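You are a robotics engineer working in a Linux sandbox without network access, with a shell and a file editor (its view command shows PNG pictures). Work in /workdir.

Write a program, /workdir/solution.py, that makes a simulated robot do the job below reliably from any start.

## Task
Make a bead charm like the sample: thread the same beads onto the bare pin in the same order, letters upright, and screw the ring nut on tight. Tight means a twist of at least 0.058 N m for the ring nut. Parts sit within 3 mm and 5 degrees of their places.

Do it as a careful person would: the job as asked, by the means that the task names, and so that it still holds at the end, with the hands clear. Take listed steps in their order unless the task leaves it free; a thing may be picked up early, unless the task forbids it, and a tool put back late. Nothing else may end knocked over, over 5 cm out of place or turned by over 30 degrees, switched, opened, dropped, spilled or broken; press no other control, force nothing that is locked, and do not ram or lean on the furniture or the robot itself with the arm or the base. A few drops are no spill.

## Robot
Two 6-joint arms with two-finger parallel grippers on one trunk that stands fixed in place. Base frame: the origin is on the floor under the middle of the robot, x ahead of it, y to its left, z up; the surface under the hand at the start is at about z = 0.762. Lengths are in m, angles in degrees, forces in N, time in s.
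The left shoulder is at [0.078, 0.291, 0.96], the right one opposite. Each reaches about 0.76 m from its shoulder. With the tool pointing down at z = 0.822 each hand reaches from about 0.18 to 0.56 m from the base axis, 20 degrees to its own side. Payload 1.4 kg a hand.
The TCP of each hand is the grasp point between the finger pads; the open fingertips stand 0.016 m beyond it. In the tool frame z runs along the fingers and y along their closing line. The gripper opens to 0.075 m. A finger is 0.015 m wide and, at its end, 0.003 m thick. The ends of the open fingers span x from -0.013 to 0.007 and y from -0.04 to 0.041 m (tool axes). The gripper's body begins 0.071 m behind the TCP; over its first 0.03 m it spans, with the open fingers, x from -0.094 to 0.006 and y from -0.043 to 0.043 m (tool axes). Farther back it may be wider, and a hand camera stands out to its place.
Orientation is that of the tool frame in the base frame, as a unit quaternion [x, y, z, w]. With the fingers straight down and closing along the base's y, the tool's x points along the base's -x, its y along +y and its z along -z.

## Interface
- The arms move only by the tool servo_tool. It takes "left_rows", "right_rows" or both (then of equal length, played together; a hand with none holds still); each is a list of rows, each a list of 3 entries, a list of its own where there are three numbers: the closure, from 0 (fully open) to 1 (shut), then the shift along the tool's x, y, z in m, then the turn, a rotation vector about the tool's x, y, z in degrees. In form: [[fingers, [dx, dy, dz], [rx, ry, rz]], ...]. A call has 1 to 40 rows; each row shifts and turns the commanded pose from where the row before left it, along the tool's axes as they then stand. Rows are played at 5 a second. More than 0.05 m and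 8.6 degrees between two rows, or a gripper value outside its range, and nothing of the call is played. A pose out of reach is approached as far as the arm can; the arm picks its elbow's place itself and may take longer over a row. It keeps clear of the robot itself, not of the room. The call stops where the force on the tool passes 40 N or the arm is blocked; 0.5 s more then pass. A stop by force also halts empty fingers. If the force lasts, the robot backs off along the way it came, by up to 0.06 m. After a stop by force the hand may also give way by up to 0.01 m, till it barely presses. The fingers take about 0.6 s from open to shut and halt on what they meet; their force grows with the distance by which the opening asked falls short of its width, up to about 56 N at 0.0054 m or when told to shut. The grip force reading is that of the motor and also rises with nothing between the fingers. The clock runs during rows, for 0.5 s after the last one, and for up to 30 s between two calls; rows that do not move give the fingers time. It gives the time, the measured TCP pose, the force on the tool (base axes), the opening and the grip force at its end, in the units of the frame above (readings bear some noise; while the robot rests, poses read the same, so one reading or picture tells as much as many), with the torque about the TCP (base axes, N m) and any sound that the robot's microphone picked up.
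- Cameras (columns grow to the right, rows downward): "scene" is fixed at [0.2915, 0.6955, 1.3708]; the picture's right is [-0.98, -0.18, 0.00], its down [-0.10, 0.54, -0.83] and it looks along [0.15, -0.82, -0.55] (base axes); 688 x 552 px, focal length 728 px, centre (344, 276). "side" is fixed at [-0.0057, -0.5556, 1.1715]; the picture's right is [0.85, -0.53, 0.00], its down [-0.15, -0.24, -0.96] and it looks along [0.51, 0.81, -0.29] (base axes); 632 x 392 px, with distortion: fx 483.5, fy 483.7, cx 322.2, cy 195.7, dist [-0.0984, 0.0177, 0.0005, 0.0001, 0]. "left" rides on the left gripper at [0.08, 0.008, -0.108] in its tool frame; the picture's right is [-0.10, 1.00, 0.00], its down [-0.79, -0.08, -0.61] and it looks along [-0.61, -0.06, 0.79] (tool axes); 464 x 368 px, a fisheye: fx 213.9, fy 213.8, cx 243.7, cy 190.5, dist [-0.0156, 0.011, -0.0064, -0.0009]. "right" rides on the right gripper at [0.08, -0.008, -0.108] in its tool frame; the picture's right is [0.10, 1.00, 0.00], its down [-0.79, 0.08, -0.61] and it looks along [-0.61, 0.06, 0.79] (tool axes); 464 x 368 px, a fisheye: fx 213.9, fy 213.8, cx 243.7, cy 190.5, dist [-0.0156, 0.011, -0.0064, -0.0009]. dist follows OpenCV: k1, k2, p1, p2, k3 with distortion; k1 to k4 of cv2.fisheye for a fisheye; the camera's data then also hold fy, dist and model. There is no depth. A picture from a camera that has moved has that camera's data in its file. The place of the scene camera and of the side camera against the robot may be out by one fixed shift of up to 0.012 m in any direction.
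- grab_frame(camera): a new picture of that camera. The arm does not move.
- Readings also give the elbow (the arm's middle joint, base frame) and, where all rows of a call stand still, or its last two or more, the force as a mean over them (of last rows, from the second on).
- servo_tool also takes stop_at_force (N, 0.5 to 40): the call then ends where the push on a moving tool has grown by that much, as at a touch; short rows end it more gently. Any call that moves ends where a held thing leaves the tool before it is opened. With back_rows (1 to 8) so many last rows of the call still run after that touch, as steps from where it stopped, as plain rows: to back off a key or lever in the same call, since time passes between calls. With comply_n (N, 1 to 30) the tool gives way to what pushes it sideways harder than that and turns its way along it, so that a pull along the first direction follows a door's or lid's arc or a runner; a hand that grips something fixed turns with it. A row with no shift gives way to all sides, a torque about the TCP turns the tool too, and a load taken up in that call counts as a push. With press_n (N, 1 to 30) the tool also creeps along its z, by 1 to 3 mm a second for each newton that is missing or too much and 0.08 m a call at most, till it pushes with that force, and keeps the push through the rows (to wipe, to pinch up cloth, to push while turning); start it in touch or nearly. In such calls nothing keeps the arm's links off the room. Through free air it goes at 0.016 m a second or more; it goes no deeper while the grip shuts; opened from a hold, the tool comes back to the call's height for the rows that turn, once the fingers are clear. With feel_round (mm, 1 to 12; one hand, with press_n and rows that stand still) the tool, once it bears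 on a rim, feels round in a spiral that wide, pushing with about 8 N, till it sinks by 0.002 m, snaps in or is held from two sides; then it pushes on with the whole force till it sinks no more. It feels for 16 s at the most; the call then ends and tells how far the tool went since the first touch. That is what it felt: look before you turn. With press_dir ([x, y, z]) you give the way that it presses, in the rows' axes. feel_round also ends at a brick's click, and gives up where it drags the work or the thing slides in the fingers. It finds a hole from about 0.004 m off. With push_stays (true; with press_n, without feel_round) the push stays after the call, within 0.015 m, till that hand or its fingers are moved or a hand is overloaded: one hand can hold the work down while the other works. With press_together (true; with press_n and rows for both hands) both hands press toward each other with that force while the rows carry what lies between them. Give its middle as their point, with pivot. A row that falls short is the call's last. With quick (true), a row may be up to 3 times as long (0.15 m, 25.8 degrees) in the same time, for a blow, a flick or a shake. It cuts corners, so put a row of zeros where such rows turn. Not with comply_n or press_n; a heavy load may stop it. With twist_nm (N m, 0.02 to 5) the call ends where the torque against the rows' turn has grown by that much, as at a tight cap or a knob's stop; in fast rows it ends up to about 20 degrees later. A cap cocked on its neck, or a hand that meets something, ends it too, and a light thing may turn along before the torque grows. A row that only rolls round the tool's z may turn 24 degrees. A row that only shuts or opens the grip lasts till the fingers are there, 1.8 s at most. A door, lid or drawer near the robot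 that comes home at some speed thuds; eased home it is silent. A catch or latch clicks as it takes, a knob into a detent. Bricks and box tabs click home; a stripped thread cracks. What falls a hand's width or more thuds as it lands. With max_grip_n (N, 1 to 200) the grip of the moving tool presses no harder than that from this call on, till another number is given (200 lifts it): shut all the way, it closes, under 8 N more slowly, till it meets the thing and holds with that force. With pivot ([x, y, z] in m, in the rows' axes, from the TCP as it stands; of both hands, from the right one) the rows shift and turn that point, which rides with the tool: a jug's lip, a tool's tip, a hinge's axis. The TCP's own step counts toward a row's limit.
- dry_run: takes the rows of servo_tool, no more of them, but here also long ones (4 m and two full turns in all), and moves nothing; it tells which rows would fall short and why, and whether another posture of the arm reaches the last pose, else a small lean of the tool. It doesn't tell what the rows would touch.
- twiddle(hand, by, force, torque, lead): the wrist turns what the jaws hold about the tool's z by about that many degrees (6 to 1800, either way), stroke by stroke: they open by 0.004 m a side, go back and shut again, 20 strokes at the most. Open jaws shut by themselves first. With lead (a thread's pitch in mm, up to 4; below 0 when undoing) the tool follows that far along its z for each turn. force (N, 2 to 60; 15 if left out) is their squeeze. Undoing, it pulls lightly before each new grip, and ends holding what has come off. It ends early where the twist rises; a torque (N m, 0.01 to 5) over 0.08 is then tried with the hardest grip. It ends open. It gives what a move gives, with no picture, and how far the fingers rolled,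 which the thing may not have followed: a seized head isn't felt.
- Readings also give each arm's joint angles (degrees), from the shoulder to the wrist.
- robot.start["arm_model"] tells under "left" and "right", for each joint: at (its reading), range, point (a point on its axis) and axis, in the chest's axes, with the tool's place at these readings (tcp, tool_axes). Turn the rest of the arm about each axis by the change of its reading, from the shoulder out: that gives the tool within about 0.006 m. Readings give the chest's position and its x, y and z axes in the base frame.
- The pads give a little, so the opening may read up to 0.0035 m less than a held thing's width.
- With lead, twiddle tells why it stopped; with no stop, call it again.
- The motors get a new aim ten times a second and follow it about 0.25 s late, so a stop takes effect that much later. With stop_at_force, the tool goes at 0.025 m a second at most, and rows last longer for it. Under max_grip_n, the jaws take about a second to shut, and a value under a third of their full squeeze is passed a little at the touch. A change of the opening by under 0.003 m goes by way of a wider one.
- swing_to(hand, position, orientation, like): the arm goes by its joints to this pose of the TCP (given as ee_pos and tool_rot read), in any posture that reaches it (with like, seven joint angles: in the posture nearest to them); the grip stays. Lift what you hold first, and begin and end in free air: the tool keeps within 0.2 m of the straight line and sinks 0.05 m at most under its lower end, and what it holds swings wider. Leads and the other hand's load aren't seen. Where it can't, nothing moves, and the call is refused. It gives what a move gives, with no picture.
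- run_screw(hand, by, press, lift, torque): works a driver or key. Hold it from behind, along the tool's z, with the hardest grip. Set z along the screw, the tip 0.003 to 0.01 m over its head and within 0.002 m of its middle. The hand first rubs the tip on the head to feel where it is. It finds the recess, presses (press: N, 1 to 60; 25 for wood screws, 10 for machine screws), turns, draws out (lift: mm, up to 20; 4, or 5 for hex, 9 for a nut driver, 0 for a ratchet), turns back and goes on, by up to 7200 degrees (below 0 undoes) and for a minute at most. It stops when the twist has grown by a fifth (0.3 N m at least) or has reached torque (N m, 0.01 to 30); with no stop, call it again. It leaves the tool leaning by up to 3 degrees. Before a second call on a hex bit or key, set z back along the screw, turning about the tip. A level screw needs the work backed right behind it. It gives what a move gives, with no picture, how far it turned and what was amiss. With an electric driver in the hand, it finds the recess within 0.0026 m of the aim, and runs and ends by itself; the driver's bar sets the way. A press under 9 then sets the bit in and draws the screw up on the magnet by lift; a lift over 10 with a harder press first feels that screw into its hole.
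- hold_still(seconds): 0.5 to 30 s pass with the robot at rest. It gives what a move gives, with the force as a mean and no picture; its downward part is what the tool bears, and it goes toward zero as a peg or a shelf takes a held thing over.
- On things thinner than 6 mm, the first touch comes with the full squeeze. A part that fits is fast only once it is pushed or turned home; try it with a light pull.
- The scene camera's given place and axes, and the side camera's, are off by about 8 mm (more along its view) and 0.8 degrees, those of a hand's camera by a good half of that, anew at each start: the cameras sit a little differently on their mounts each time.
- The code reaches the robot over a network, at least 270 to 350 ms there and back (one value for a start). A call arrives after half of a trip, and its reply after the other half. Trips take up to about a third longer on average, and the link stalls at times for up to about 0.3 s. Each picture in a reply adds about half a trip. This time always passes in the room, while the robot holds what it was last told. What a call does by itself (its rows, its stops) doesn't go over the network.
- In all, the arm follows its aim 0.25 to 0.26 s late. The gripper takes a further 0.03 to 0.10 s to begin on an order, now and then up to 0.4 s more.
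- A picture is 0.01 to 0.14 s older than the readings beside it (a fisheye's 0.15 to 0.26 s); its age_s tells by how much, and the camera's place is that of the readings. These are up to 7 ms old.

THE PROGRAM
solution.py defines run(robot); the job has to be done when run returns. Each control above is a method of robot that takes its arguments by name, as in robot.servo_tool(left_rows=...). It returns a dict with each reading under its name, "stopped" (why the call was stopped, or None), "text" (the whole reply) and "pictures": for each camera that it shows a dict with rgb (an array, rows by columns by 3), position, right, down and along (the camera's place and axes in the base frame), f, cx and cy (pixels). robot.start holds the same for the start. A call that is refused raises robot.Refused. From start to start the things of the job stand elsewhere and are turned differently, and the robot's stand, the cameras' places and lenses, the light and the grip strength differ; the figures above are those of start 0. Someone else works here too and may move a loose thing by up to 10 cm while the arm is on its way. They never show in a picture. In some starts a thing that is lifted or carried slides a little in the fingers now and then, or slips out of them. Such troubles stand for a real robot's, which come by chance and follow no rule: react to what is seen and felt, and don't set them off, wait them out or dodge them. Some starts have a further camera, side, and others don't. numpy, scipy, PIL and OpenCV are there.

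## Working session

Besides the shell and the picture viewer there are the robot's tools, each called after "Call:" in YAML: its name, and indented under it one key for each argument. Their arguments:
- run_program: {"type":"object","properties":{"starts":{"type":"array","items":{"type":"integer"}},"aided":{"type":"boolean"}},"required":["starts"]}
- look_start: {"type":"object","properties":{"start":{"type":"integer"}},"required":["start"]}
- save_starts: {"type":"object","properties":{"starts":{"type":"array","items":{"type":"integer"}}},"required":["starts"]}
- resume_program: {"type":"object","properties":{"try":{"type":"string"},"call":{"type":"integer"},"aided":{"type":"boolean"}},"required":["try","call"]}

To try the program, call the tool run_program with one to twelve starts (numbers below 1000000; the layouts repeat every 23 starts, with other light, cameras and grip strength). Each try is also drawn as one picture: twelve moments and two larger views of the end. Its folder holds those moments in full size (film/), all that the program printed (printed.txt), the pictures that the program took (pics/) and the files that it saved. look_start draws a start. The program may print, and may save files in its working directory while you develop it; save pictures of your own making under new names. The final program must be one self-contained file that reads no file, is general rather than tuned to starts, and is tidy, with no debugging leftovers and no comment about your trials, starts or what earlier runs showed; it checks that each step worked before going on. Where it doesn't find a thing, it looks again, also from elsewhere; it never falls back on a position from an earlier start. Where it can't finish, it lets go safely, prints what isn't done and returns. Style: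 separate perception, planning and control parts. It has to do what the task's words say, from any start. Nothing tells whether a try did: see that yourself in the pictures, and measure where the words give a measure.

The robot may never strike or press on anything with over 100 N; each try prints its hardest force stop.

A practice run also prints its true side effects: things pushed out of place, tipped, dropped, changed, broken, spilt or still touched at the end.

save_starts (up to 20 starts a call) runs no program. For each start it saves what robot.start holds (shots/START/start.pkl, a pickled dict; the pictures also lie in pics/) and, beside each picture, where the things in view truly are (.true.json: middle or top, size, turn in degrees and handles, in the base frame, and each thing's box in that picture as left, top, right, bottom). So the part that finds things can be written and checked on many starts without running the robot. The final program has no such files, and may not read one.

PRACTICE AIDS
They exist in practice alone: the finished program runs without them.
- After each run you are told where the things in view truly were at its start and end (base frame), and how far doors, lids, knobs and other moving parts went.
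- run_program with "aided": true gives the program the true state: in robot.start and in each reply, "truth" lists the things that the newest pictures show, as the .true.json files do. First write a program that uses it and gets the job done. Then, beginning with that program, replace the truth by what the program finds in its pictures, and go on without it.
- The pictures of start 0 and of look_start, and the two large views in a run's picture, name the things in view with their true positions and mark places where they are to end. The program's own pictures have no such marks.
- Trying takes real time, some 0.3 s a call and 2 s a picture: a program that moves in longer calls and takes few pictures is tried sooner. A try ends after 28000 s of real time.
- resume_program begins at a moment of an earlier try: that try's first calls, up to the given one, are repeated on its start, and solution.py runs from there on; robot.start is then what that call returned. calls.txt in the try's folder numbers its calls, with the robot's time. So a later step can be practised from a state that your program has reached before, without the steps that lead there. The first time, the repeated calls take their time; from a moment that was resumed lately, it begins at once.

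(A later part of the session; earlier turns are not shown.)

```bash
cd /workdir && cat src/50_control.py src/32_chart.py
```

```text
# ======================================================================================
# Control
# ======================================================================================

def read_pose(reply, side):
    return Pose(np.array(reply[f"{side}_ee_pos"]), Rotation.from_quat(reply[f"{side}_tool_rot"]).as_matrix())


class Setback(Exception):
    """A step has failed in a way that a new attempt may mend."""


@dataclass(eq=False)
class Load:
    """A part in a hand: its pose in the tool's axes and the grasp that took it."""
    kind: Kind
    inside: Pose
    grasp: Grasp

    @property
    def foot(self):
        return self.inside.apply(self.kind.shape.foot)

    @property
    def ball(self):
        return np.r_[self.inside.p, self.kind.shape.radius]


class Hand:
    """Moves one hand to true poses, making up for the arm's errors and for the friction in its joints."""
    FRICTION = np.array([0.17, 0.8, 0.55, 0.85, 0.45, 0.3])
    SLACK = np.array([0.12, 0.7, 0.3, 0.6, 0.3, 0.2])
    ROW_SHIFT, ROW_TURN, CALL_ROWS = 0.04, 7.0, 40
    TOUCH = 5.5

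    def __init__(self, robot, side, gauge):
        self.robot, self.side, self.gauge = robot, side, gauge
        start = robot.start
        self.linkage = Linkage(np.array(start["chest position"]) + (0.06, 0.3 * SIDES[side], 0))
        camera = View(start["pictures"][side], FULL_OPENING).pose
        self.model = gauge.add_arm(self.linkage, read_pose(start, side).inverse() @ camera)
        self.reply = start
        self.joints = self.linkage.joints(read_pose(start, side))
        self.lead = np.zeros(6)
        self.play = np.zeros(6)
        self.closure = 0.0
        self.load = None

    @property
    def pose(self):
        return self.model.hand(self.joints, self.play)

    @property
    def opening(self):
        return self.reply[f"{self.side}_opening"]

    @property
    def holds(self):
        """Whether the fingers stand as far apart as their load is wide."""
        width = self.load.grasp.width
        if not self.load.grasp.is_square:
            return 2 * MM < self.opening < width + 5 * MM
        return max(width - 5 * MM, 0.5 * width) < self.opening < width + 3 * MM

    @property
    def bears_down(self):
        """Whether the hand presses on something under it."""
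        return self.reply[f"{self.side}_contact_force"][2] > self.TOUCH

    def _note(self, reply, commanded, may_press):
        """Take in a reply; `lead` is how far each joint's command stands ahead of it, leaving out the sag."""
        joints = self.linkage.joints(read_pose(reply, self.side))
        self.play = self.play * np.exp(-(joints - self.joints) ** 2 / 15 ** 2)
        self.reply, self.joints = reply, joints
        most = np.inf if may_press else self.FRICTION
        self.lead = np.clip(commanded - joints, -most, most) * (not reply["stopped"])

    def _steps(self, commands):
        """The shifts and turns from each joint command to the next, and their lengths in rows."""
        poses = self.linkage.tool(commands)
        steps = poses[:-1].inverse() @ poses[1:]
        turns = to_rotvec(steps.R)
        return steps.p, turns, np.maximum(np.linalg.norm(steps.p, axis=1) / self.ROW_SHIFT,
                                          np.linalg.norm(turns, axis=1) / self.ROW_TURN)

    def _play(self, commands, may_press=False, **options):
        """Send joint commands, one to a row where they fit; gives why the arm stopped early, or None."""
        commands = np.vstack([self.joints + self.lead, commands])
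        splits = (self._steps(commands)[2] / 1.15).astype(int) + 1
        commands = np.vstack([commands[0]] + [np.linspace(a, b, n + 1)[1:] for a, b, n in zip(commands, commands[1:], splits)])
        for first in range(0, len(commands) - 1, self.CALL_ROWS):
            chunk = commands[first:first + self.CALL_ROWS + 1]
            rows = [[self.closure, shift.tolist(), rotation.tolist()] for shift, rotation, _ in zip(*self._steps(chunk))]
            reply = self.robot.servo_tool(**{f"{self.side}_rows": rows}, **options)
            self._note(reply, chunk[-1], may_press)
            if reply["stopped"]:
                return reply["stopped"]
        return None

    def follow(self, path, speed=1.0, **options):
        """Run through a dense path of joint readings, easing in and out."""
        path = np.vstack([self.joints, np.clip(path, *(Linkage.LIMITS + (1.5, -1.5)).T)])
        along = np.r_[0, np.cumsum(self._steps(path)[2] / speed + 1e-9)]
        ramp = [share for share in (0.15, 0.5) if along[-1] > 4 * share]
        shares = np.r_[ramp[1:], np.ones(max(int(np.ceil(along[-1] - sum(ramp + ramp[1:]))), 1)), ramp[::-1]]
        marks = np.r_[0, np.cumsum(shares)] * along[-1] / shares.sum()
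        aims = np.column_stack([np.interp(marks, along, column) for column in path.T])
        leads, anchor = [self.lead], aims[0]
        for aim in aims[1:]:
            moved = np.abs(aim - anchor) > 0.15
            leads.append(np.where(moved, np.sign(aim - anchor) * self.FRICTION, leads[-1]))
            anchor = np.where(moved, aim, anchor)
        return self._play((aims + leads)[1:], **options)

    def travel(self, waypoints, **options):
        """Go through waypoints given as joint readings."""
        corners = np.vstack([self.joints, waypoints])
        return self.follow(np.vstack([np.linspace(a, b, 20)[1:] for a, b in zip(corners, corners[1:])]), **options)

    def move(self, target, **options):
        """Take the hand to a true pose along a straight line."""
        line = self.pose.toward(target, np.linspace(0, 1, 12)[1:])
        return self.follow(self.model.joints(line, self.play), **options)

    def step_joints(self, change, rows=1, **options):
        """Turn some joints a little and leave the others at rest in their friction."""
        slack = self.SLACK * np.sign(change)
        lead = np.where(change * (self.lead - slack) < 0, slack, self.lead)
        return self._play(self.joints + lead + np.linspace(0, change, rows + 1)[1:], **options)

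    def nudge(self, point, target, across, along, tries=7):
        """Bring a point that rides with the hand near a target, using as few of the three big joints as will do."""
        weights = 1 / np.array([across, across, along])
        for left in range(tries, -1, -1):
            hand, pivots, axes = self.model.chain(self.joints, self.play)
            error = (target - hand.apply(point)) * weights
            arrived = norm(error[:2]) < 1 and abs(error[2]) < 1
            if arrived or not left or self.bears_down:
                return arrived
            slopes = (np.cross(np.radians(axes), hand.apply(point) - pivots) * weights).T
            choices = [np.linalg.pinv(slopes * (used + (0, 0, 0))) @ error for used in product((0, 1), repeat=3) if any(used)]
            change = min(choices, key=lambda c: norm(slopes @ c - error) ** 2 + 0.3 * np.sum(np.abs(c) > 1e-6))
            self.step_joints(change.round(6))

    def ease_off(self):
        """Stop pressing on what is under the hand."""
        for _ in range(4):
            if self.bears_down:
                self.step_joints(-0.05 * np.eye(6)[1])

    def rise(self, by):
        """Raise or lower the hand by the shoulder alone, which keeps it on a smooth line."""
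        angle = np.degrees(by / norm((self.pose.p - self.linkage.base)[:2]))
        return self.step_joints(-angle * np.eye(6)[1], 3, may_press=by < 0)

    def aim_fingers(self, opening):
        """Have the fingers go to an opening during the next move."""
        self.closure = float(np.clip(1 - opening / FULL_OPENING, 0, 1))

    def set_fingers(self, opening, rows=4, **options):
        self.aim_fingers(opening)
        self._play([self.joints + self.lead] * rows, **options)

    def shoot(self):
        view = View(self.robot.grab_frame(camera=self.side)["pictures"][self.side], self.opening)
        shot = Shot(self.model, view, self.joints, self.play)
        shot.refresh()
        return shot


# ======================================================================================
# Perception: the table and what stands on it
# ======================================================================================

CHART_CORNER, CHART_CELL, CHART_SIZE = np.array([0.10, -0.50]), 2.5 * MM, (480, 320)


def chart_cells(points):
    return (points[..., :2] - CHART_CORNER) / CHART_CELL


def look_up(chart, points):
    return sample(chart, chart_cells(points))


def chart_points(z):
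    rows, columns = np.indices(CHART_SIZE)
    return np.dstack([CHART_CORNER[0] + CHART_CELL * columns, CHART_CORNER[1] + CHART_CELL * rows, np.full(CHART_SIZE, z)])


def distance_to(region):
    """For each cell of the chart the distance to the region, negative inside it."""
    outside, inside = (cv2.distanceTransform(m.astype(np.uint8), cv2.DIST_L2, 5) for m in (~region, region))
    return CHART_CELL * np.clip(np.where(region, 0.5 - inside, outside - 0.5), -400, 400)


def opened(region, radius):
    """The region without its parts that are too narrow for a disc."""
    return distance_to(distance_to(region) < -radius) < radius


def filled(outline):
    return cv2.fillConvexPoly(np.zeros(CHART_SIZE, np.uint8), np.int32(16 * outline).reshape(-1, 2), 1, shift=4) > 0


def chart_votes(views, ground, z):
    """For each cell, how many views show a kind of ground there, and how many show the cell at all."""
    points, votes, seen = chart_points(z), 0.0, 0.0
    for view in views:
        pixels = view.project(points)
        weight = view.is_clear(pixels) * step((0.6 - np.linalg.norm(points - view.pose.p, axis=-1)) / 0.15)
        votes, seen = votes + weight * sample(view.likeness(ground), pixels), seen + weight
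    return votes, seen


def chart_table(views, fixtures):
    """The distances from each cell to the bead board and to the clutter, which is whatever else hides the table."""
    wood, seen = chart_votes(views, "wood", TABLE_Z)
    table = filled(cv2.convexHull(cv2.findNonZero(np.uint8(opened(wood > 0.4 * seen + 0.2, 15 * MM)))))
    unknown = np.all([np.linalg.norm(chart_points(0)[..., :2] - place[:2], axis=-1) > 45 * MM for place in fixtures], axis=0)
    grey, seen_higher = chart_votes(views, "board", BOARD_Z)
    patches, count = ndimage.label(opened((grey > 0.45 * seen_higher + 0.1) & table & unknown, 8 * MM))
    board = np.zeros(CHART_SIZE, bool)
    if count:
        largest = patches == 1 + np.argmax(np.bincount(patches.ravel())[1:])
        board = filled(cv2.boxPoints(cv2.minAreaRect(cv2.findNonZero(np.uint8(largest)))))
    clutter = opened((wood < np.minimum(0.15 * seen, 0.5) + 0.01) & ~board & unknown, 20 * MM)
    return distance_to(board), distance_to(clutter)


def find_sample(views):
    """The foot of the upright row of coloured beads."""
    cells, votes = chart_points(0)[::2, ::2], 0.0
    for view in views:
        coloured = np.max([view.likeness(hue) for hue in set(HUES.values()) - {"black", "white"}], axis=0) * view.clear
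        heights = SAMPLE_FOOT_Z + STACK_LENGTH * np.linspace(0.05, 0.95, 10)
        votes = votes + np.mean([sample(coloured, view.project(cells + z * UP)) for z in heights], axis=0) ** 2
    peaks = ndimage.gaussian_filter(votes, 1) - ndimage.gaussian_filter(votes, 6)
    near = peaks >= 0.7 * peaks.max()
    near = ndimage.label(near)[0]
    near = near == near.flat[np.argmax(peaks)]
    return np.average(cells[near], axis=0, weights=peaks[near]) + SAMPLE_FOOT_Z * UP


def bead_evidence(views, kind, feet):
    """From -1 to 1, how much the views speak for the bead standing upright on each of the points."""
    shape, total, count = kind.shape, 0.0, 0.0
    heights = shape.height * np.linspace(0.15, 0.85, 5)
    for view in views:
        facing = level(heading(view.pose.p - feet[0]) + np.linspace(-45, 45, 5))
        pixels = view.project(feet[:, None, None] + heights[:, None, None] * UP + 0.46 * shape.width * facing)
        off = (sample(view.tones, pixels) - COLOURS[kind.colour] + 0.15 * UP) * (1, 1, 0.6 if kind.colour in ("black", "white") else 0.15)
        best = np.sort(np.linalg.norm(off, axis=-1), axis=-1)[..., :3].mean(-1)
        weight = view.is_clear(pixels).all(-1) * (view.scale(feet[0]) / 1000) ** 2
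        total, count = total + np.sum(weight * np.clip(1 - best / 0.25, -1, 1), axis=1), count + weight.sum(1)
    return total / (count + 0.5)


def stack_evidence(views, kind, foot):
    """How much the views speak for the bead standing within a few millimetres of a point on a pin."""
    return bead_evidence(views, kind, foot + MM * np.arange(-4, 5)[:, None] * UP).max()


def read_stack(views, foot):
    """The beads that fill a pin, from the bottom up, and the evidence for the least certain of them."""
    slack, length = 4, round(STACK_LENGTH / MM)
    feet = foot + MM * np.arange(-slack, length + slack + 2)[:, None] * UP
    evidence = {kind: bead_evidence(views, kind, feet) for kind in BEADS}
    readings = []
    for start in range(2 * slack + 1):
        stacks = {0: (0.0, [], 1.0)}
        for filled_to, kind in product(range(length), BEADS):
            if filled_to in stacks:
                (score, kinds, weakest), height = stacks[filled_to], round(kind.shape.height / MM)
                value = evidence[kind][start + filled_to]
                longer = score + height * value, kinds + [kind], min(weakest, value)
                stacks[filled_to + height] = max(stacks.get(filled_to + height, longer), longer, key=itemgetter(0))
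        readings += [stack for filled_to, stack in stacks.items() if abs(filled_to - length) <= 1]
    return max(readings, key=itemgetter(0))[1:]


@dataclass(eq=False)
class Thing:
    """A loose part, or the pin's gold collar; its landmark is the middle of what shows of it."""
    hue: str
    mark: Landmark
    kind: Kind = None
    R: np.ndarray = field(default_factory=lambda: np.eye(3))
    belief: float = 0.0

    @property
    def pose(self):
        return Pose(self.mark.place - self.R @ self.kind.shape.centroid, self.R)


class Scene:
    """What the pictures so far tell about the things on the table."""
    BEAD_Z = TABLE_Z + 11 * MM

    def __init__(self):
        self.gauge, self.things, self.stack = Gauge(), [], []
        self.collar = self.tip = self.sample = self.board = self.clutter = self.nut_height = None

    @property
    def stack_top(self):
        return np.r_[self.tip.place[:2], PIN_FOOT_Z + sum(kind.shape.height for kind in self.stack)]

    def ground(self, point):
        return BOARD_Z if self.board is not None and look_up(self.board, point) < 0 else TABLE_Z

    def find(self, kind):
        return max((thing for thing in self.things if thing.kind is kind), key=lambda thing: thing.belief, default=None)

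    def take_in(self, shots, gates=(2.5, 1.2)):
        """Find the known things among the shots' blobs, within ever fewer degrees, and adjust to them."""
        for gate in gates:
            for shot, thing in product(shots, self.things + [self.collar] * bool(self.collar)):
                if thing not in shot.fitted:
                    self._sight_blob(shot, thing, gate)
            self.gauge.adjust(shots, (4 * gate, 2 * gate))

    @staticmethod
    def _sight_blob(shot, thing, gate):
        point = shot.view.pose.inverse().apply(thing.mark.place)
        blobs = [blob for blob in shot.blobs if blob.hue == thing.hue and blob.is_bead_sized(norm(point))]
        nearest = min(blobs, key=lambda blob: angle_between(blob.ray, point), default=None)
        shot.sightings.pop(thing.mark, None)
        if nearest and angle_between(nearest.ray, point) < gate:
            nearest.explained = True
            shows_in_part = thing.hue == "white" or thing.kind is RING_NUT or (thing.hue == "warm" and not thing.kind)
            shot.sight(thing.mark, nearest.ray * norm(point), (4 if shows_in_part else 1) * max(0.8 * MM, 0.003 * norm(point)))

    @staticmethod
    def _sight_match(shot, thing, match):
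        seen = shot.view.pose.inverse().apply(match.pose.apply(match.kind.shape.centroid))
        doubt = 2 if match.kind is RING_NUT else 1
        shot.sight(thing.mark, seen, doubt * 0.0025 * norm(seen), doubt * 0.15 * norm(seen) ** 2)
        shot.fitted.add(thing)

    def add_thing(self, hue, place):
        self.things.append(Thing(hue, self.gauge.add_landmark(place, (0.05, 0.05, 3 * MM))))
        return self.things[-1]

    def note_put_down(self, kind, pose):
        thing = self.add_thing(HUES[kind.colour], pose.apply(kind.shape.centroid))
        thing.kind, thing.belief = kind, 1.0
        self._set_turn(thing, come_to_rest(kind.shape, pose.R))

    def _may_lean(self, thing):
        """Whether something is near enough to prop the thing up."""
        place = thing.mark.place
        others = [(other.mark.place, 27 * MM) for other in self.things if other is not thing]
        others += [(self.tip.place, 50 * MM), (self.sample, 65 * MM)]
        return -5 * MM < look_up(self.board, place) < 17 * MM or any(norm((place - at)[:2]) < reach for at, reach in others)

    def _set_turn(self, thing, R):
        """Note how a thing lies, and so at what height its middle is."""
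        shape, mark = thing.kind.shape, thing.mark
        resting = come_to_rest(shape, R)
        is_level = not self._may_lean(thing) or norm(to_rotvec(resting @ R.T)) < (30 if shape is NUT else 9)
        thing.R = resting if is_level else R
        ground = self.ground(mark.place) if is_level else TABLE_Z
        mark.expected[2] = ground + shape.depth(thing.R) + thing.R[2] @ shape.centroid
        mark.spread[2] = (0.5 if is_level else 1.5) * MM

    def _identify(self, thing, shots):
        """Tell a thing's kind from the nearest shots that show it, or forget it if it is no part at all."""
        kinds, shots = kinds_of(thing.hue), [shot for shot in shots if thing.mark in shot.sightings]
        nearest = sorted(shots, key=lambda shot: norm(shot.view.pose.p - thing.mark.place))[:3 if len(kinds) > 1 else 2]
        matches = [{match.kind: match for match in recognise(shot.view, kinds, thing.mark.place, 3)} for shot in nearest]
        beliefs = {kind: np.mean([found[kind].belief for found in matches] or [0]) for kind in kinds}
        thing.kind = max(kinds, key=beliefs.get)
        thing.belief = beliefs[thing.kind] * min(1, 0.4 + 0.1 * len(shots))
        if beliefs[thing.kind] < 0.3:
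            self.things.remove(thing)
            return
        for shot, found in zip(nearest, matches):
            self._sight_match(shot, thing, found[thing.kind])
        self._set_turn(thing, stood_up(matches[0][thing.kind].pose.R))
        thing.mark.spread[2] = 2 * MM

    def inspect(self, shot, thing):
        """Tell anew from a near shot what a thing is and how it lies; it is forgotten if it has gone."""
        match, place = recognise(shot.view, kinds_of(thing.hue), thing.mark.place)[0], thing.mark.place
        seen = match.pose.apply(match.kind.shape.centroid)
        shot.sightings.pop(thing.mark, None)
        if match.belief < 0.35 or norm(on_sight_line(shot.view, seen, place, 1) - place) > 9 * MM or norm(seen - place) > 25 * MM:
            self.things.remove(thing)
            return
        thing.kind, thing.belief, thing.mark = match.kind, match.belief, self.gauge.add_landmark(place, np.full(3, 2 * MM))
        self._set_turn(thing, match.pose.R)
        self._sight_match(shot, thing, match)
        self.gauge.adjust([shot])

    def follow_up(self, shot, thing):
        """Refine a thing's pose from a further shot; False if it isn't where it was."""
        match = track(shot.view, thing.kind, thing.pose, 6 * MM, 10)
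        if match.belief < 0.3:
            return False
        self._set_turn(thing, thing.pose.toward(match.pose, 0.6).R)
        self._sight_match(shot, thing, match)
        self.gauge.adjust([shot], (20, 10, 5))
        return True

    def _is_on_a_pin(self, shot, blob):
        """Whether the blob may belong to the sample or to what is threaded on the pin."""
        feet = [self.sample] * (self.sample is not None) + ([self.tip.place] if self.tip else [])
        points = [np.r_[foot[:2], z] for foot in feet for z in np.arange(COLLAR_Z, PIN_TIP_Z + 0.035, 4 * MM)]
        return any(norm(np.cross(point, blob.ray)) < 11 * MM for point in shot.view.pose.inverse().apply(np.reshape(points, (-1, 3))))

    def _clusters(self, shots, wanted, z, radius, support):
        """Hues and places on which the wanted blobs of at least so many shots agree, best supported first."""
        found = []
        for shot, blob in ((shot, blob) for shot in shots for blob in shot.blobs if wanted(blob)):
            place = shot.view.at_height(blob.ray, z)
            distance = norm(place - shot.view.pose.p)
            if blob.is_bead_sized(distance) and shot.view.pose.p[2] - z > 0.33 * distance and not self._is_on_a_pin(shot, blob):
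                found.append((shot, blob.hue, place))
        while found:
            groups = [{other[0]: other for other in found if other[1] == hue and norm(other[2] - place) < radius}
                      for _, hue, place in found]
            group = list(max(groups, key=len).values())
            if len(group) < support:
                return
            hue, place = group[0][1], np.median([member[2] for member in group], axis=0)
            found = [other for other in found if other[1] != hue or norm(other[2] - place) > 1.6 * radius]
            yield hue, place

    def _is_vacant(self, place, things):
        """Whether a loose part could lie there beside these things."""
        return (look_up(self.clutter, place) > 0 and all(norm(place - thing.mark.place) > 14 * MM for thing in things)
                and norm((place - self.sample)[:2]) > 35 * MM and norm((place - self.tip.place)[:2]) > 30 * MM)

    def discover(self, shots, support, hues=HUES.values()):
        """Add the things that so many of the shots show and that are not yet known."""
        def is_new(blob):
            return blob.hue in hues and blob.alone > 0.3 and not blob.explained

        for hue, place in self._clusters(shots, is_new, self.BEAD_Z, 8 * MM, support):
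            if self._is_vacant(place, [thing for thing in self.things if thing.hue == hue]):
                thing = self.add_thing(hue, place)
                for shot in shots:
                    self._sight_blob(shot, thing, 2.5)
        self.take_in(shots)
        for thing in [thing for thing in self.things if not thing.kind]:
            self._identify(thing, shots)
        self.take_in(shots)
        ranked, self.things = sorted(self.things, key=lambda thing: -thing.belief), []
        for thing in ranked:
            if self._is_vacant(thing.mark.place, [other for other in self.things if other.hue == thing.hue]):
                self.things.append(thing)

    def survey(self, shots):
        """Calibrate the arms on the beads that are alone in their hue, then find all the rest; False without a pin."""
        views = [shot.view for shot in shots]
        for hue in sorted(set(HUES.values()) - {"black"} - {thing.hue for thing in self.things}):
            clusters = self._clusters(shots, lambda blob: blob.hue == hue and blob.alone > 0.7, self.BEAD_Z, 0.05, 3)
            for _, place in islice(clusters, int(len(kinds_of(hue)) == 1)):
                self.add_thing(hue, place)
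        self.take_in(shots, (12, 6, 3, 1.5))
        self.sample = find_sample(views)
        collars = [place for _, place in self._clusters(shots, lambda blob: blob.hue == "warm", COLLAR_Z, 10 * MM, 2)]
        evidence = [sum(max(find_pin_tip(view, np.r_[place[:2], PIN_TIP_Z], 12 * MM)[1] - 0.6, 0) for view in views)
                    for place in collars]
        if max(evidence, default=0) < 0.4:
            return False
        collar = collars[np.argmax(evidence)]
        self.tip = self.gauge.add_landmark(np.r_[collar[:2], PIN_TIP_Z], (5 * MM, 5 * MM, 0.3 * MM))
        self.collar = Thing("warm", self.gauge.add_landmark(collar, (0.05, 0.05, 2 * MM)))
        for reach in (12 * MM, 5 * MM):
            for shot in shots:
                self.sight_tip(shot, reach)
            self.take_in(shots)
        for _ in range(2):
            self.board, self.clutter = chart_table(views, (self.sample, self.tip.place))
            self.discover(shots, 2)
            self.sample = find_sample(views)
        return True

    @property
    def is_full(self):
        return bool(self.stack) and self.stack_top[2] > PIN_TIP_Z - 18 * MM

    def see_tip(self, view, expected, reach):
        """Where the pin's free end shows near a point, by way of the top bead once the pin is full, or None."""
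        if not self.is_full:
            point, clarity = find_pin_tip(view, expected, reach)
            return point if clarity > 0.65 else None
        top = self.stack[-1]
        middle = expected + self.stack_top + top.shape.foot - self.tip.place
        turns = turn(UP, (0,) if top.shape.is_round else (0, 22, 45, 68))
        match = track(view, top, Pose(middle), reach, 1 if top.shape.is_round else 8, turns)
        return on_sight_line(view, match.pose.p, middle, 1) + expected - middle if match.belief > 0.35 else None

    def sight_tip(self, shot, reach):
        """Note where a shot shows the pin's tip; tells whether it does."""
        point = self.see_tip(shot.view, self.tip.place, reach)
        shot.sightings.pop(self.tip, None)
        if point is not None:
            seen = shot.view.pose.inverse().apply(point)
            shot.sight(self.tip, seen, 0.002 * norm(seen))
        return point is not None

    def see_nut(self, shot, azimuths):
        """The azimuth, near one of some, of the ring of the nut on the pin, or None if it doesn't show; its height is noted."""
        middle = np.r_[self.tip.place[:2], self.nut_height]
        match = track(shot.view, RING_NUT, Pose(middle, turn(UP, azimuths[0])), 4 * MM, 6, turn(UP, azimuths - azimuths[0]))
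        if match.belief < 0.25:
            return None
        self.nut_height += 0.6 * (on_sight_line(shot.view, match.pose.p, middle, np.array([1, 1, 10]))[2] - self.nut_height)
        return heading(match.pose.R[:, 0])
```

```bash
cd /workdir && sed -n 130,405p src/24_match.py; cat nb.sh mk.sh build.sh
```

```text
        return covers

    def _paint(self, kind, pose):
        """The part's cover of each pixel, and the picture as the drawing best gives it."""
        outside = self._outside(kind.shape, pose, self.pixels)
        cover, pieces = self._cover(outside.min(0)), self._cover(outside)
        pieces *= cover / (pieces.sum(0) + 1e-6)
        shading = self.shading[:, :3 if kind.shape is CUBE else 6]
        lit = np.column_stack([piece[:, None] * shading for piece in pieces] + self._marks(kind.shape.faces, pose))
        ink = np.minimum(sum(self._marks(kind.dark_marks, pose), np.zeros_like(cover)), 1)
        layers = np.column_stack([lit * (1 - (1 - self.INK) * ink)[:, None], cover]).astype(float) * self.unveiled
        tints = np.vstack([np.tile(self.colour, (lit.shape[1], 1)), unit(np.ones(3))])
        behind = (1 - cover)[:, None] * self.ground * self.unveiled + self.veil
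        weighted = (layers * self.weights ** 2).T
        firmness = np.diag(np.r_[np.full(lit.shape[1], 0.02), 0.3 * cover.sum() + 1])
        amounts = np.linalg.solve(weighted @ layers * (tints @ tints.T) + firmness,
                                  np.sum(weighted @ (self.colours - behind) * tints, axis=1))
        return cover, behind + np.maximum(layers @ (amounts[:, None] * tints), 0)

    def _robust(self, errors):
        errors = errors * self.weights
        return errors * (1 + np.sum(errors ** 2, axis=1, keepdims=True) / self.OUTLIER ** 2) ** -0.25 / self.NOISE

    def misfit(self, kind, pose):
        return self._robust(self.colours - self._paint(kind, pose)[1]).ravel()

    def cost(self, kind, pose):
        return np.sum(self.misfit(kind, pose) ** 2)

    def scan(self, kind, pose, reach):
        return min(map(pose.shifted, scan_shifts(self.view, pose.p, reach)), key=partial(self.cost, kind))

    def refine(self, kind, guess, shift, tilt, start=None, rounds=6):
        """Fit the pose, taking the guess as good to `shift` along and to `tilt` about its own axes."""
        spread = np.r_[shift * np.ones(3), tilt * np.array([1, 1, not kind.shape.is_round]), 0.1]
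        steps = np.diag([0.1 * MM] * 3 + [0.5] * 3 + [0.03])[spread > 0]

        def pose_at(change):
            self.blur = np.clip(self.BLUR + change[6], 0.6, 1.5)
            return guess @ Pose(change[:3], from_rotvec(change[3:6]))

        def errors(change):
            return np.r_[self.misfit(kind, pose_at(change)), change / np.maximum(spread, 1e-9)]

        start = start or guess
        change = np.r_[guess.inverse().apply(start.p), to_rotvec(guess.R.T @ start.R), 0] * (spread > 0)
        change, cost = descend(errors, change, steps, rounds)
        cover = self._paint(kind, pose_at(change))[0] ** 8
        bare = np.sum(self._robust(self.colours - self.ground) ** 2)
        tone = tones_of((self.exposure * cover @ self.colours / (cover.sum() + 1e-6)) ** (1 / self.GAMMA))
        off_colour = norm((tone - self.view.wood_tone - COLOURS[kind.colour])[:2])
        return Match(kind, pose_at(change), cost, 1 - cost / (bare + 1e-6), off_colour)


class GripPatch(Patch):
    """The window in which a resting camera sees the other hand's fingers and their load before a known backdrop."""
    RADIUS = 27 * MM

    def __init__(self, view, backdrop, centre, kind, opening):
        super().__init__(view, centre, self.RADIUS, HUES[kind.colour])
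        self.kind = kind
        self.fingers = (finger_sections(opening, FINGER_Z[:6]) + np.array([0.7, 0.7, -0.5])[:, None, None] * MM * EX).reshape(2, -1, 3)
        gain = np.median(view.rgb[view.clear] / (backdrop.rgb[view.clear] + 0.1), axis=0)
        points = view.pose.apply(view.rays(self.pixels) * norm(centre - view.pose.p))
        self.backdrop = (gain * sample(backdrop.rgb, backdrop.project(points))) ** self.GAMMA / self.exposure

    def _draw_fingers(self, hand):
        """Put the far finger before the backdrop and the near one before everything."""
        fingers = sorted(map(hand.apply, self.fingers), key=lambda points: norm(points[0] - self.view.pose.p))
        near, far = (self._cover(self._outside_hull(points, self.pixels))[:, None] for points in fingers)
        dark = np.median(self.colours[near[:, 0] >= 0.9 * near.max()], axis=0)
        self.ground, self.unveiled, self.veil = self.backdrop + far * (dark - self.backdrop), 1 - near, near * dark

    def fit(self, hand, inside, ray, reach):
        """The load's pose in the picture and in the hand, where it may have swivelled or sit elsewhere along a ray."""
        axes, handle = picture_axes(self.view, hand.p), inside.apply(self.kind.shape.handle)
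        spread = np.array([reach, reach, 2.5 * MM, 0.7 * MM, 0.1, 15])
        steps = np.diag([0.1 * MM] * 4 + [0.03, 0.5])

        def held(change):
            return inside.turned(turn(EY, change[5]), handle).shifted(change[2] * ray)

        def drawn(change):
            self.blur, shifted = np.clip(self.BLUR + change[4], 0.6, 1.5), hand.shifted(change[:2] @ axes)
            self._draw_fingers(shifted)
            return shifted @ held(change).shifted(change[3] * np.cross(EY, ray))

        def errors(change):
            return np.r_[self.misfit(self.kind, drawn(change)), change / spread]

        def best_of(changes):
            return min(changes, key=lambda change: norm(errors(change)))

        change = best_of(np.r_[axes @ shift, np.zeros(4)] for shift in scan_shifts(self.view, hand.p, reach))
        change, cost = descend(errors, best_of(change + slide * steps[2] for slide in range(-60, 61, 20)), steps[:5], 8)
        swivelled, swivelled_cost = descend(errors, best_of(change + swivel * steps[5] for swivel in range(-60, 61, 20)), steps, 6)
        if abs(swivelled[5]) > 6 and swivelled_cost < 0.7 * cost and self.kind.shape is not ROUND:
            change = swivelled
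        return drawn(change), held(change)


def resting_turns(shape):
    """The ways in which a shape may lie, from pairs of a tilt and the period of its heading."""
    ways = {CUBE: ((0, 90), (20, 360), (180, 90), (90, 360)), NUT: ((0, 180), (90, 360)), BARREL: ((0, 1), (90, 180)),
            DISC: ((0, 1), (25, 360), (90, 180)), ROUND: ((0, 1), (45, 360), (90, 180))}[shape]
    stride = 30 if shape in (DISC, ROUND) else 15
    return [turn(UP, azimuth) @ turn(EX, tilt) for tilt, period in ways for azimuth in range(0, period, stride)]


def lookalike_turns(shape):
    """Turns in a shape's own axes that leave its outline much the same."""
    if shape is NUT:
        return list(turn(UP, np.arange(0, 180, 30)))
    return [*turn(EX, (0, 90, 180, 270)), *turn(EY, (90, 270))] if shape in (CUBE, ROUND) else [np.eye(3)]


def stood_up(R):
    """The upright turn that keeps the heading of the most level of a part's axes."""
    return turn(UP, heading(R[:, 0] if abs(R[2, 0]) < 0.7 else R[:, 1]))


def come_to_rest(shape, R):
    """The nearest turn in which a shape rests on level ground."""
    up = R[2]
    if shape is CUBE:
        resting = np.sign(up) * (np.abs(up) == np.abs(up).max())
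    elif abs(up[2]) > (0.85 if shape is ROUND else 0.6):
        resting = np.sign(up[2]) * UP
    else:
        resting = up if shape in (ROUND, DISC) else unit(up * (1, 1, 0))
    return shortest_turn(R @ resting, UP) @ R


def centred_on_hue(view, hue, point):
    """The point, moved across the line of sight to the middle of the nearest patch of the hue."""
    pixel, size = view.project(point), 11 * MM * view.scale(point)
    window = tuple(slice(max(int(middle - 3 * size), 0), max(int(middle + 3 * size), 0)) for middle in pixel[::-1])
    pixels = np.dstack(np.indices(view.clear.shape)[::-1])[window].reshape(-1, 2)
    likeness = (view.likeness(hue, window) * view.clear[window]).ravel()
    for _ in range(6):
        weights = likeness * np.exp(-np.sum((pixels - pixel) ** 2, axis=1) ** 2 / (1.3 * size) ** 4)
        pixel = (weights @ pixels + pixel) / (weights.sum() + 1)
    only_lit_top_shows = hue == "white"
    return view.pose.apply(view.rays(pixel) * norm(point - view.pose.p)) - 3 * MM * UP * only_lit_top_shows


def recognise(view, kinds, near, tries=5):
    """For each of some kinds of one hue its best match, however it lies, to the thing near a point; best first."""
    hue = HUES[kinds[0].colour]
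    centre = centred_on_hue(view, hue, near)
    patch = Patch(view, centre, max(kind.shape.radius for kind in kinds) + 4 * MM, hue)
    drafts = []
    for kind in kinds:
        middle = centre if kind.shape is NUT else patch.scan(kind, Pose(centre), 4.5 * MM).p
        poses = sorted((Pose(middle - R @ kind.shape.centroid, R) for R in resting_turns(kind.shape)), key=partial(patch.cost, kind))
        draft = min((patch.refine(kind, patch.scan(kind, pose, 2.5 * MM), 4 * MM, 15, rounds=3) for pose in poses[:tries]), key=by_cost)
        turned = [Pose(draft.pose.p, draft.pose.R @ R) for R in lookalike_turns(kind.shape)]
        drafts.append([patch.refine(kind, pose, 4 * MM, 15, rounds=2) for pose in turned])
    patch.tighten(min(sum(drafts, []), key=by_cost))
    finals = [[patch.refine(draft.kind, draft.pose, 4 * MM, 15) for draft in sorted(own, key=by_odds)[:3]] for own in drafts]
    return sorted((min(own, key=by_odds) for own in finals), key=lambda match: -match.belief)


def track(view, kind, guess, reach, tilt, turns=(np.eye(3),)):
    """The best match near a guess, which may be off by any of some turns in its own axes."""
    patch = Patch(view, guess.p, kind.shape.radius + reach + MM, HUES[kind.colour])
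    found = patch.scan(kind, guess, reach)
    drafts = sorted((patch.refine(kind, Pose(found.p, found.R @ R), 3 * MM, tilt, rounds=3) for R in turns), key=by_cost)
    patch.tighten(drafts[0])
    return min((patch.refine(kind, draft.pose, 2 * MM, tilt) for draft in drafts[:3]), key=by_cost)


def on_sight_line(view, point, expected, spread):
    """Of the places that look the same as a point, the likeliest for something expected elsewhere."""
    ray, wanted = (point - view.pose.p) / spread, (expected - view.pose.p) / spread
    return view.pose.p + ray * spread * (ray @ wanted) / (ray @ ray)


def see_held(shot, kind, inside, doubt_turn=False):
    """The pose in the tool's axes of a held part that was last at `inside` and may have slid along the pads."""
    shape, view, reach, closing = kind.shape, shot.view, 8 * MM, shot.hand.R[:, 1]
    last = shot.hand @ inside.shifted(-inside.apply(shape.handle)[1] * EY)
    patch = Patch(view, last.p, shape.radius + reach, HUES[kind.colour], 17 * MM, view.clear)

    def fit(pose):
        centred = pose.shifted(closing * (closing @ (last.p - pose.p)))
        return patch.refine(kind, centred, np.where(np.abs(closing @ pose.R) > 0.7, 0.4, 2) * MM, 0, pose)

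    draft = fit(patch.scan(kind, last, (MM, reach)))
    patch.tighten(draft)
    match = fit(draft.pose)
    if doubt_turn and kind.letter:
        other = min((fit(Pose(match.pose.p, match.pose.R @ R)) for R in lookalike_turns(shape)), key=by_cost)
        match = other if other.cost < 0.8 * match.cost - 3 else match
    if match.gain < 0.45:
        return inside
    handle = on_sight_line(shot.view, match.pose.apply(shape.handle), last.apply(shape.handle), np.array([1, 1, 2.5]))
    return shot.hand.inverse() @ Pose(handle - match.pose.R @ shape.handle, match.pose.R)


@dataclass(eq=False)
class Watch:
    """A resting camera's picture of the pin alone, where it shows the tip, and where the tip is for the working hand."""
    backdrop: View
    tip: np.ndarray
    aim: np.ndarray
    is_full: bool
    knows_height: bool

    def _tip_in(self, view):
        """Where the tip shows in a later view: the resting arm creeps, and the pin gives way when it is touched."""
        sideways, half = unit(np.cross(UP, self.tip - view.pose.p)), 13 if self.is_full else 5
        points = self.tip + MM * (np.arange(-half, half + 0.1, 0.5)[:, None, None] * sideways - np.arange(3, 25)[:, None] * UP)
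        shifts = np.arange(-5, 5.01, 0.1)
        before = sample(self.backdrop.rgb, self.backdrop.project(points))
        changes = np.log((sample(view.rgb, view.project(points + MM * shifts[:, None, None, None] * sideways)) + 20) / (before + 20))
        changes -= np.median(changes, axis=1, keepdims=True)
        costs = np.log1p(np.sum(changes ** 2, axis=-1) / 0.1 ** 2).mean((1, 2)) + (shifts / 16) ** 2
        return self.tip + MM * shifts[np.argmin(costs)] * sideways

    def measure(self, view, shot, seen_tip, kind, inside):
        """Renew the aim from this camera's view and from the working hand's shot; gives the load's pose in that hand."""
        view.pose = self.backdrop.pose @ self.backdrop.as_read.inverse() @ view.as_read
        hand = shot.hand.shifted(self.tip - self.aim)
        patch = GripPatch(view, self.backdrop, hand.apply(inside.p), kind, shot.view.opening)
        load, inside = patch.fit(hand, inside, unit((inside.p - shot.arm.mount.p) * (1, 0, 1)), 11 * MM)
        middle = shot.hand.apply(inside.p)
        (right, down), (own_right, own_down) = picture_axes(view, self.tip), picture_axes(shot.view, self.aim)
        watched, seen = load.p - self._tip_in(view), middle - seen_tip
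        right, own_right = (unit(np.cross(UP, np.cross(*axes))) for axes in ((right, down), (own_right, own_down)))
        third, height = (down, down @ watched) if self.knows_height else (own_down, own_down @ seen)
        gap = np.linalg.solve([right, own_right, third], [right @ watched, own_right @ seen, height])
        if not self.knows_height:
            self.tip, self.knows_height = self.tip + watched - gap, True
        self.aim = middle - gap
        return inside


def find_pin_tip(view, expected, reach, headroom=5 * MM):
    """Where the pin ends, near an expected point, and how clearly (0 to 1) its two edges show.

    The picture is resampled in the upright plane through the point, so that the pin is an upright band.
    """
    cell, length = 0.25 * MM, 26 * MM
    if norm(expected - view.pose.p) > 0.35 or unit(view.pose.p - expected)[2] > 0.85:
        return expected, 0.0
    sideways = unit(np.cross(UP, expected - view.pose.p))
    xs, zs = np.arange(-reach - 5 * MM, reach + 5 * MM, cell), np.arange(-reach - length, reach + headroom, cell)
    points = expected + xs[:, None] * sideways + zs[:, None, None] * UP
    pixels = view.project(points)
    strip = np.log(sample(view.rgb, pixels) + 20)
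    pixel = 1 / view.scale(expected) / cell
    across, upward = (np.linalg.norm(ndimage.gaussian_filter(strip, (0.7 * pixel, 0.4 * pixel, 0), order=order), axis=-1) * pixel
                      for order in ((0, 1, 0), (1, 0, 0)))
    across, upward = (view.is_clear(pixels) * slope / (slope + 0.08) for slope in (across, upward))
    half = round(PIN_RADIUS / cell)

    def aside(image, cells):
        return np.roll(image, cells, axis=1), np.roll(image, -cells, axis=1)

    band = np.minimum(*aside(across, half)) - 0.5 * np.minimum(*aside(across, half + round(2.5 * pixel)))
    end = ndimage.uniform_filter1d(upward, half, axis=1) - np.minimum(*aside(upward, 2 * half))
    sums = np.cumsum(band, axis=0)

    def mean_below(distance):
        return (sums - np.roll(sums, round(distance / cell), axis=0)) * cell / distance

    score = mean_below(length) + 0.6 * mean_below(4 * MM) - 0.6 * mean_below(-headroom) + 0.3 * end
    off = np.hypot(xs, zs[:, None]) / reach
    odds = np.exp((score - 0.1 * off ** 2) / 0.15) * (off < 1)
    best = np.unravel_index(np.argmax(odds), odds.shape)
    odds *= np.linalg.norm(points - points[best], axis=-1) < 2.5 * MM
    far_rim = THREAD_RADIUS * np.tan(np.arcsin(unit(view.pose.p - expected)[2]))
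    return np.tensordot(odds, points) / odds.sum() - far_rim * UP, score[best]


# brief notes: one line per part
for r in "$@"; do echo "#### $r"; awk '
/^==/{if(l)print l; l=$2" "$3":"; next}
/^ plan/{p=" "$2$4"/"$6"/c"$10; if($NF<0.5)p=p"(B"$NF")"; if(p!=lp)l=l p; lp=p; next}
/^  follow False/{l=l" FOLLOW-FAIL"; next}
/^  held/{if($2=="UNSEEN")l=l" unseen"; else {split($2,a,","); if(a[1]^2+a[3]^2>4||$4>3)l=l" slid("$2",a"$4","$8")"}; next}
/^   gap/{if($9>0)l=l" SWIV"$9; if($2=="line"){n++; e=$5}; if($2=="thre"){split($3,g,","); split($5,f,","); if(n)l=l" "n"["e"]"; n=0; l=l" "int(-g[3]+.5)"/"int(f[3]-g[3]+.5)}; next}
/^  stack/{l=l" s"$2; next}
/^  ring|^  twist|^  follow|^ range|^  watch|^  aim/{next}
{l=l" <"$0">"}
END{print l}' runs/$r/notes.txt; done
cd /workdir; cat src/*.py > lib.py; F=""; for n in "$@"; do F="$F dev/$n.py"; done; cat lib.py dev/log.py $F > solution.py
cd /workdir; cat src/*.py > lib.py
```

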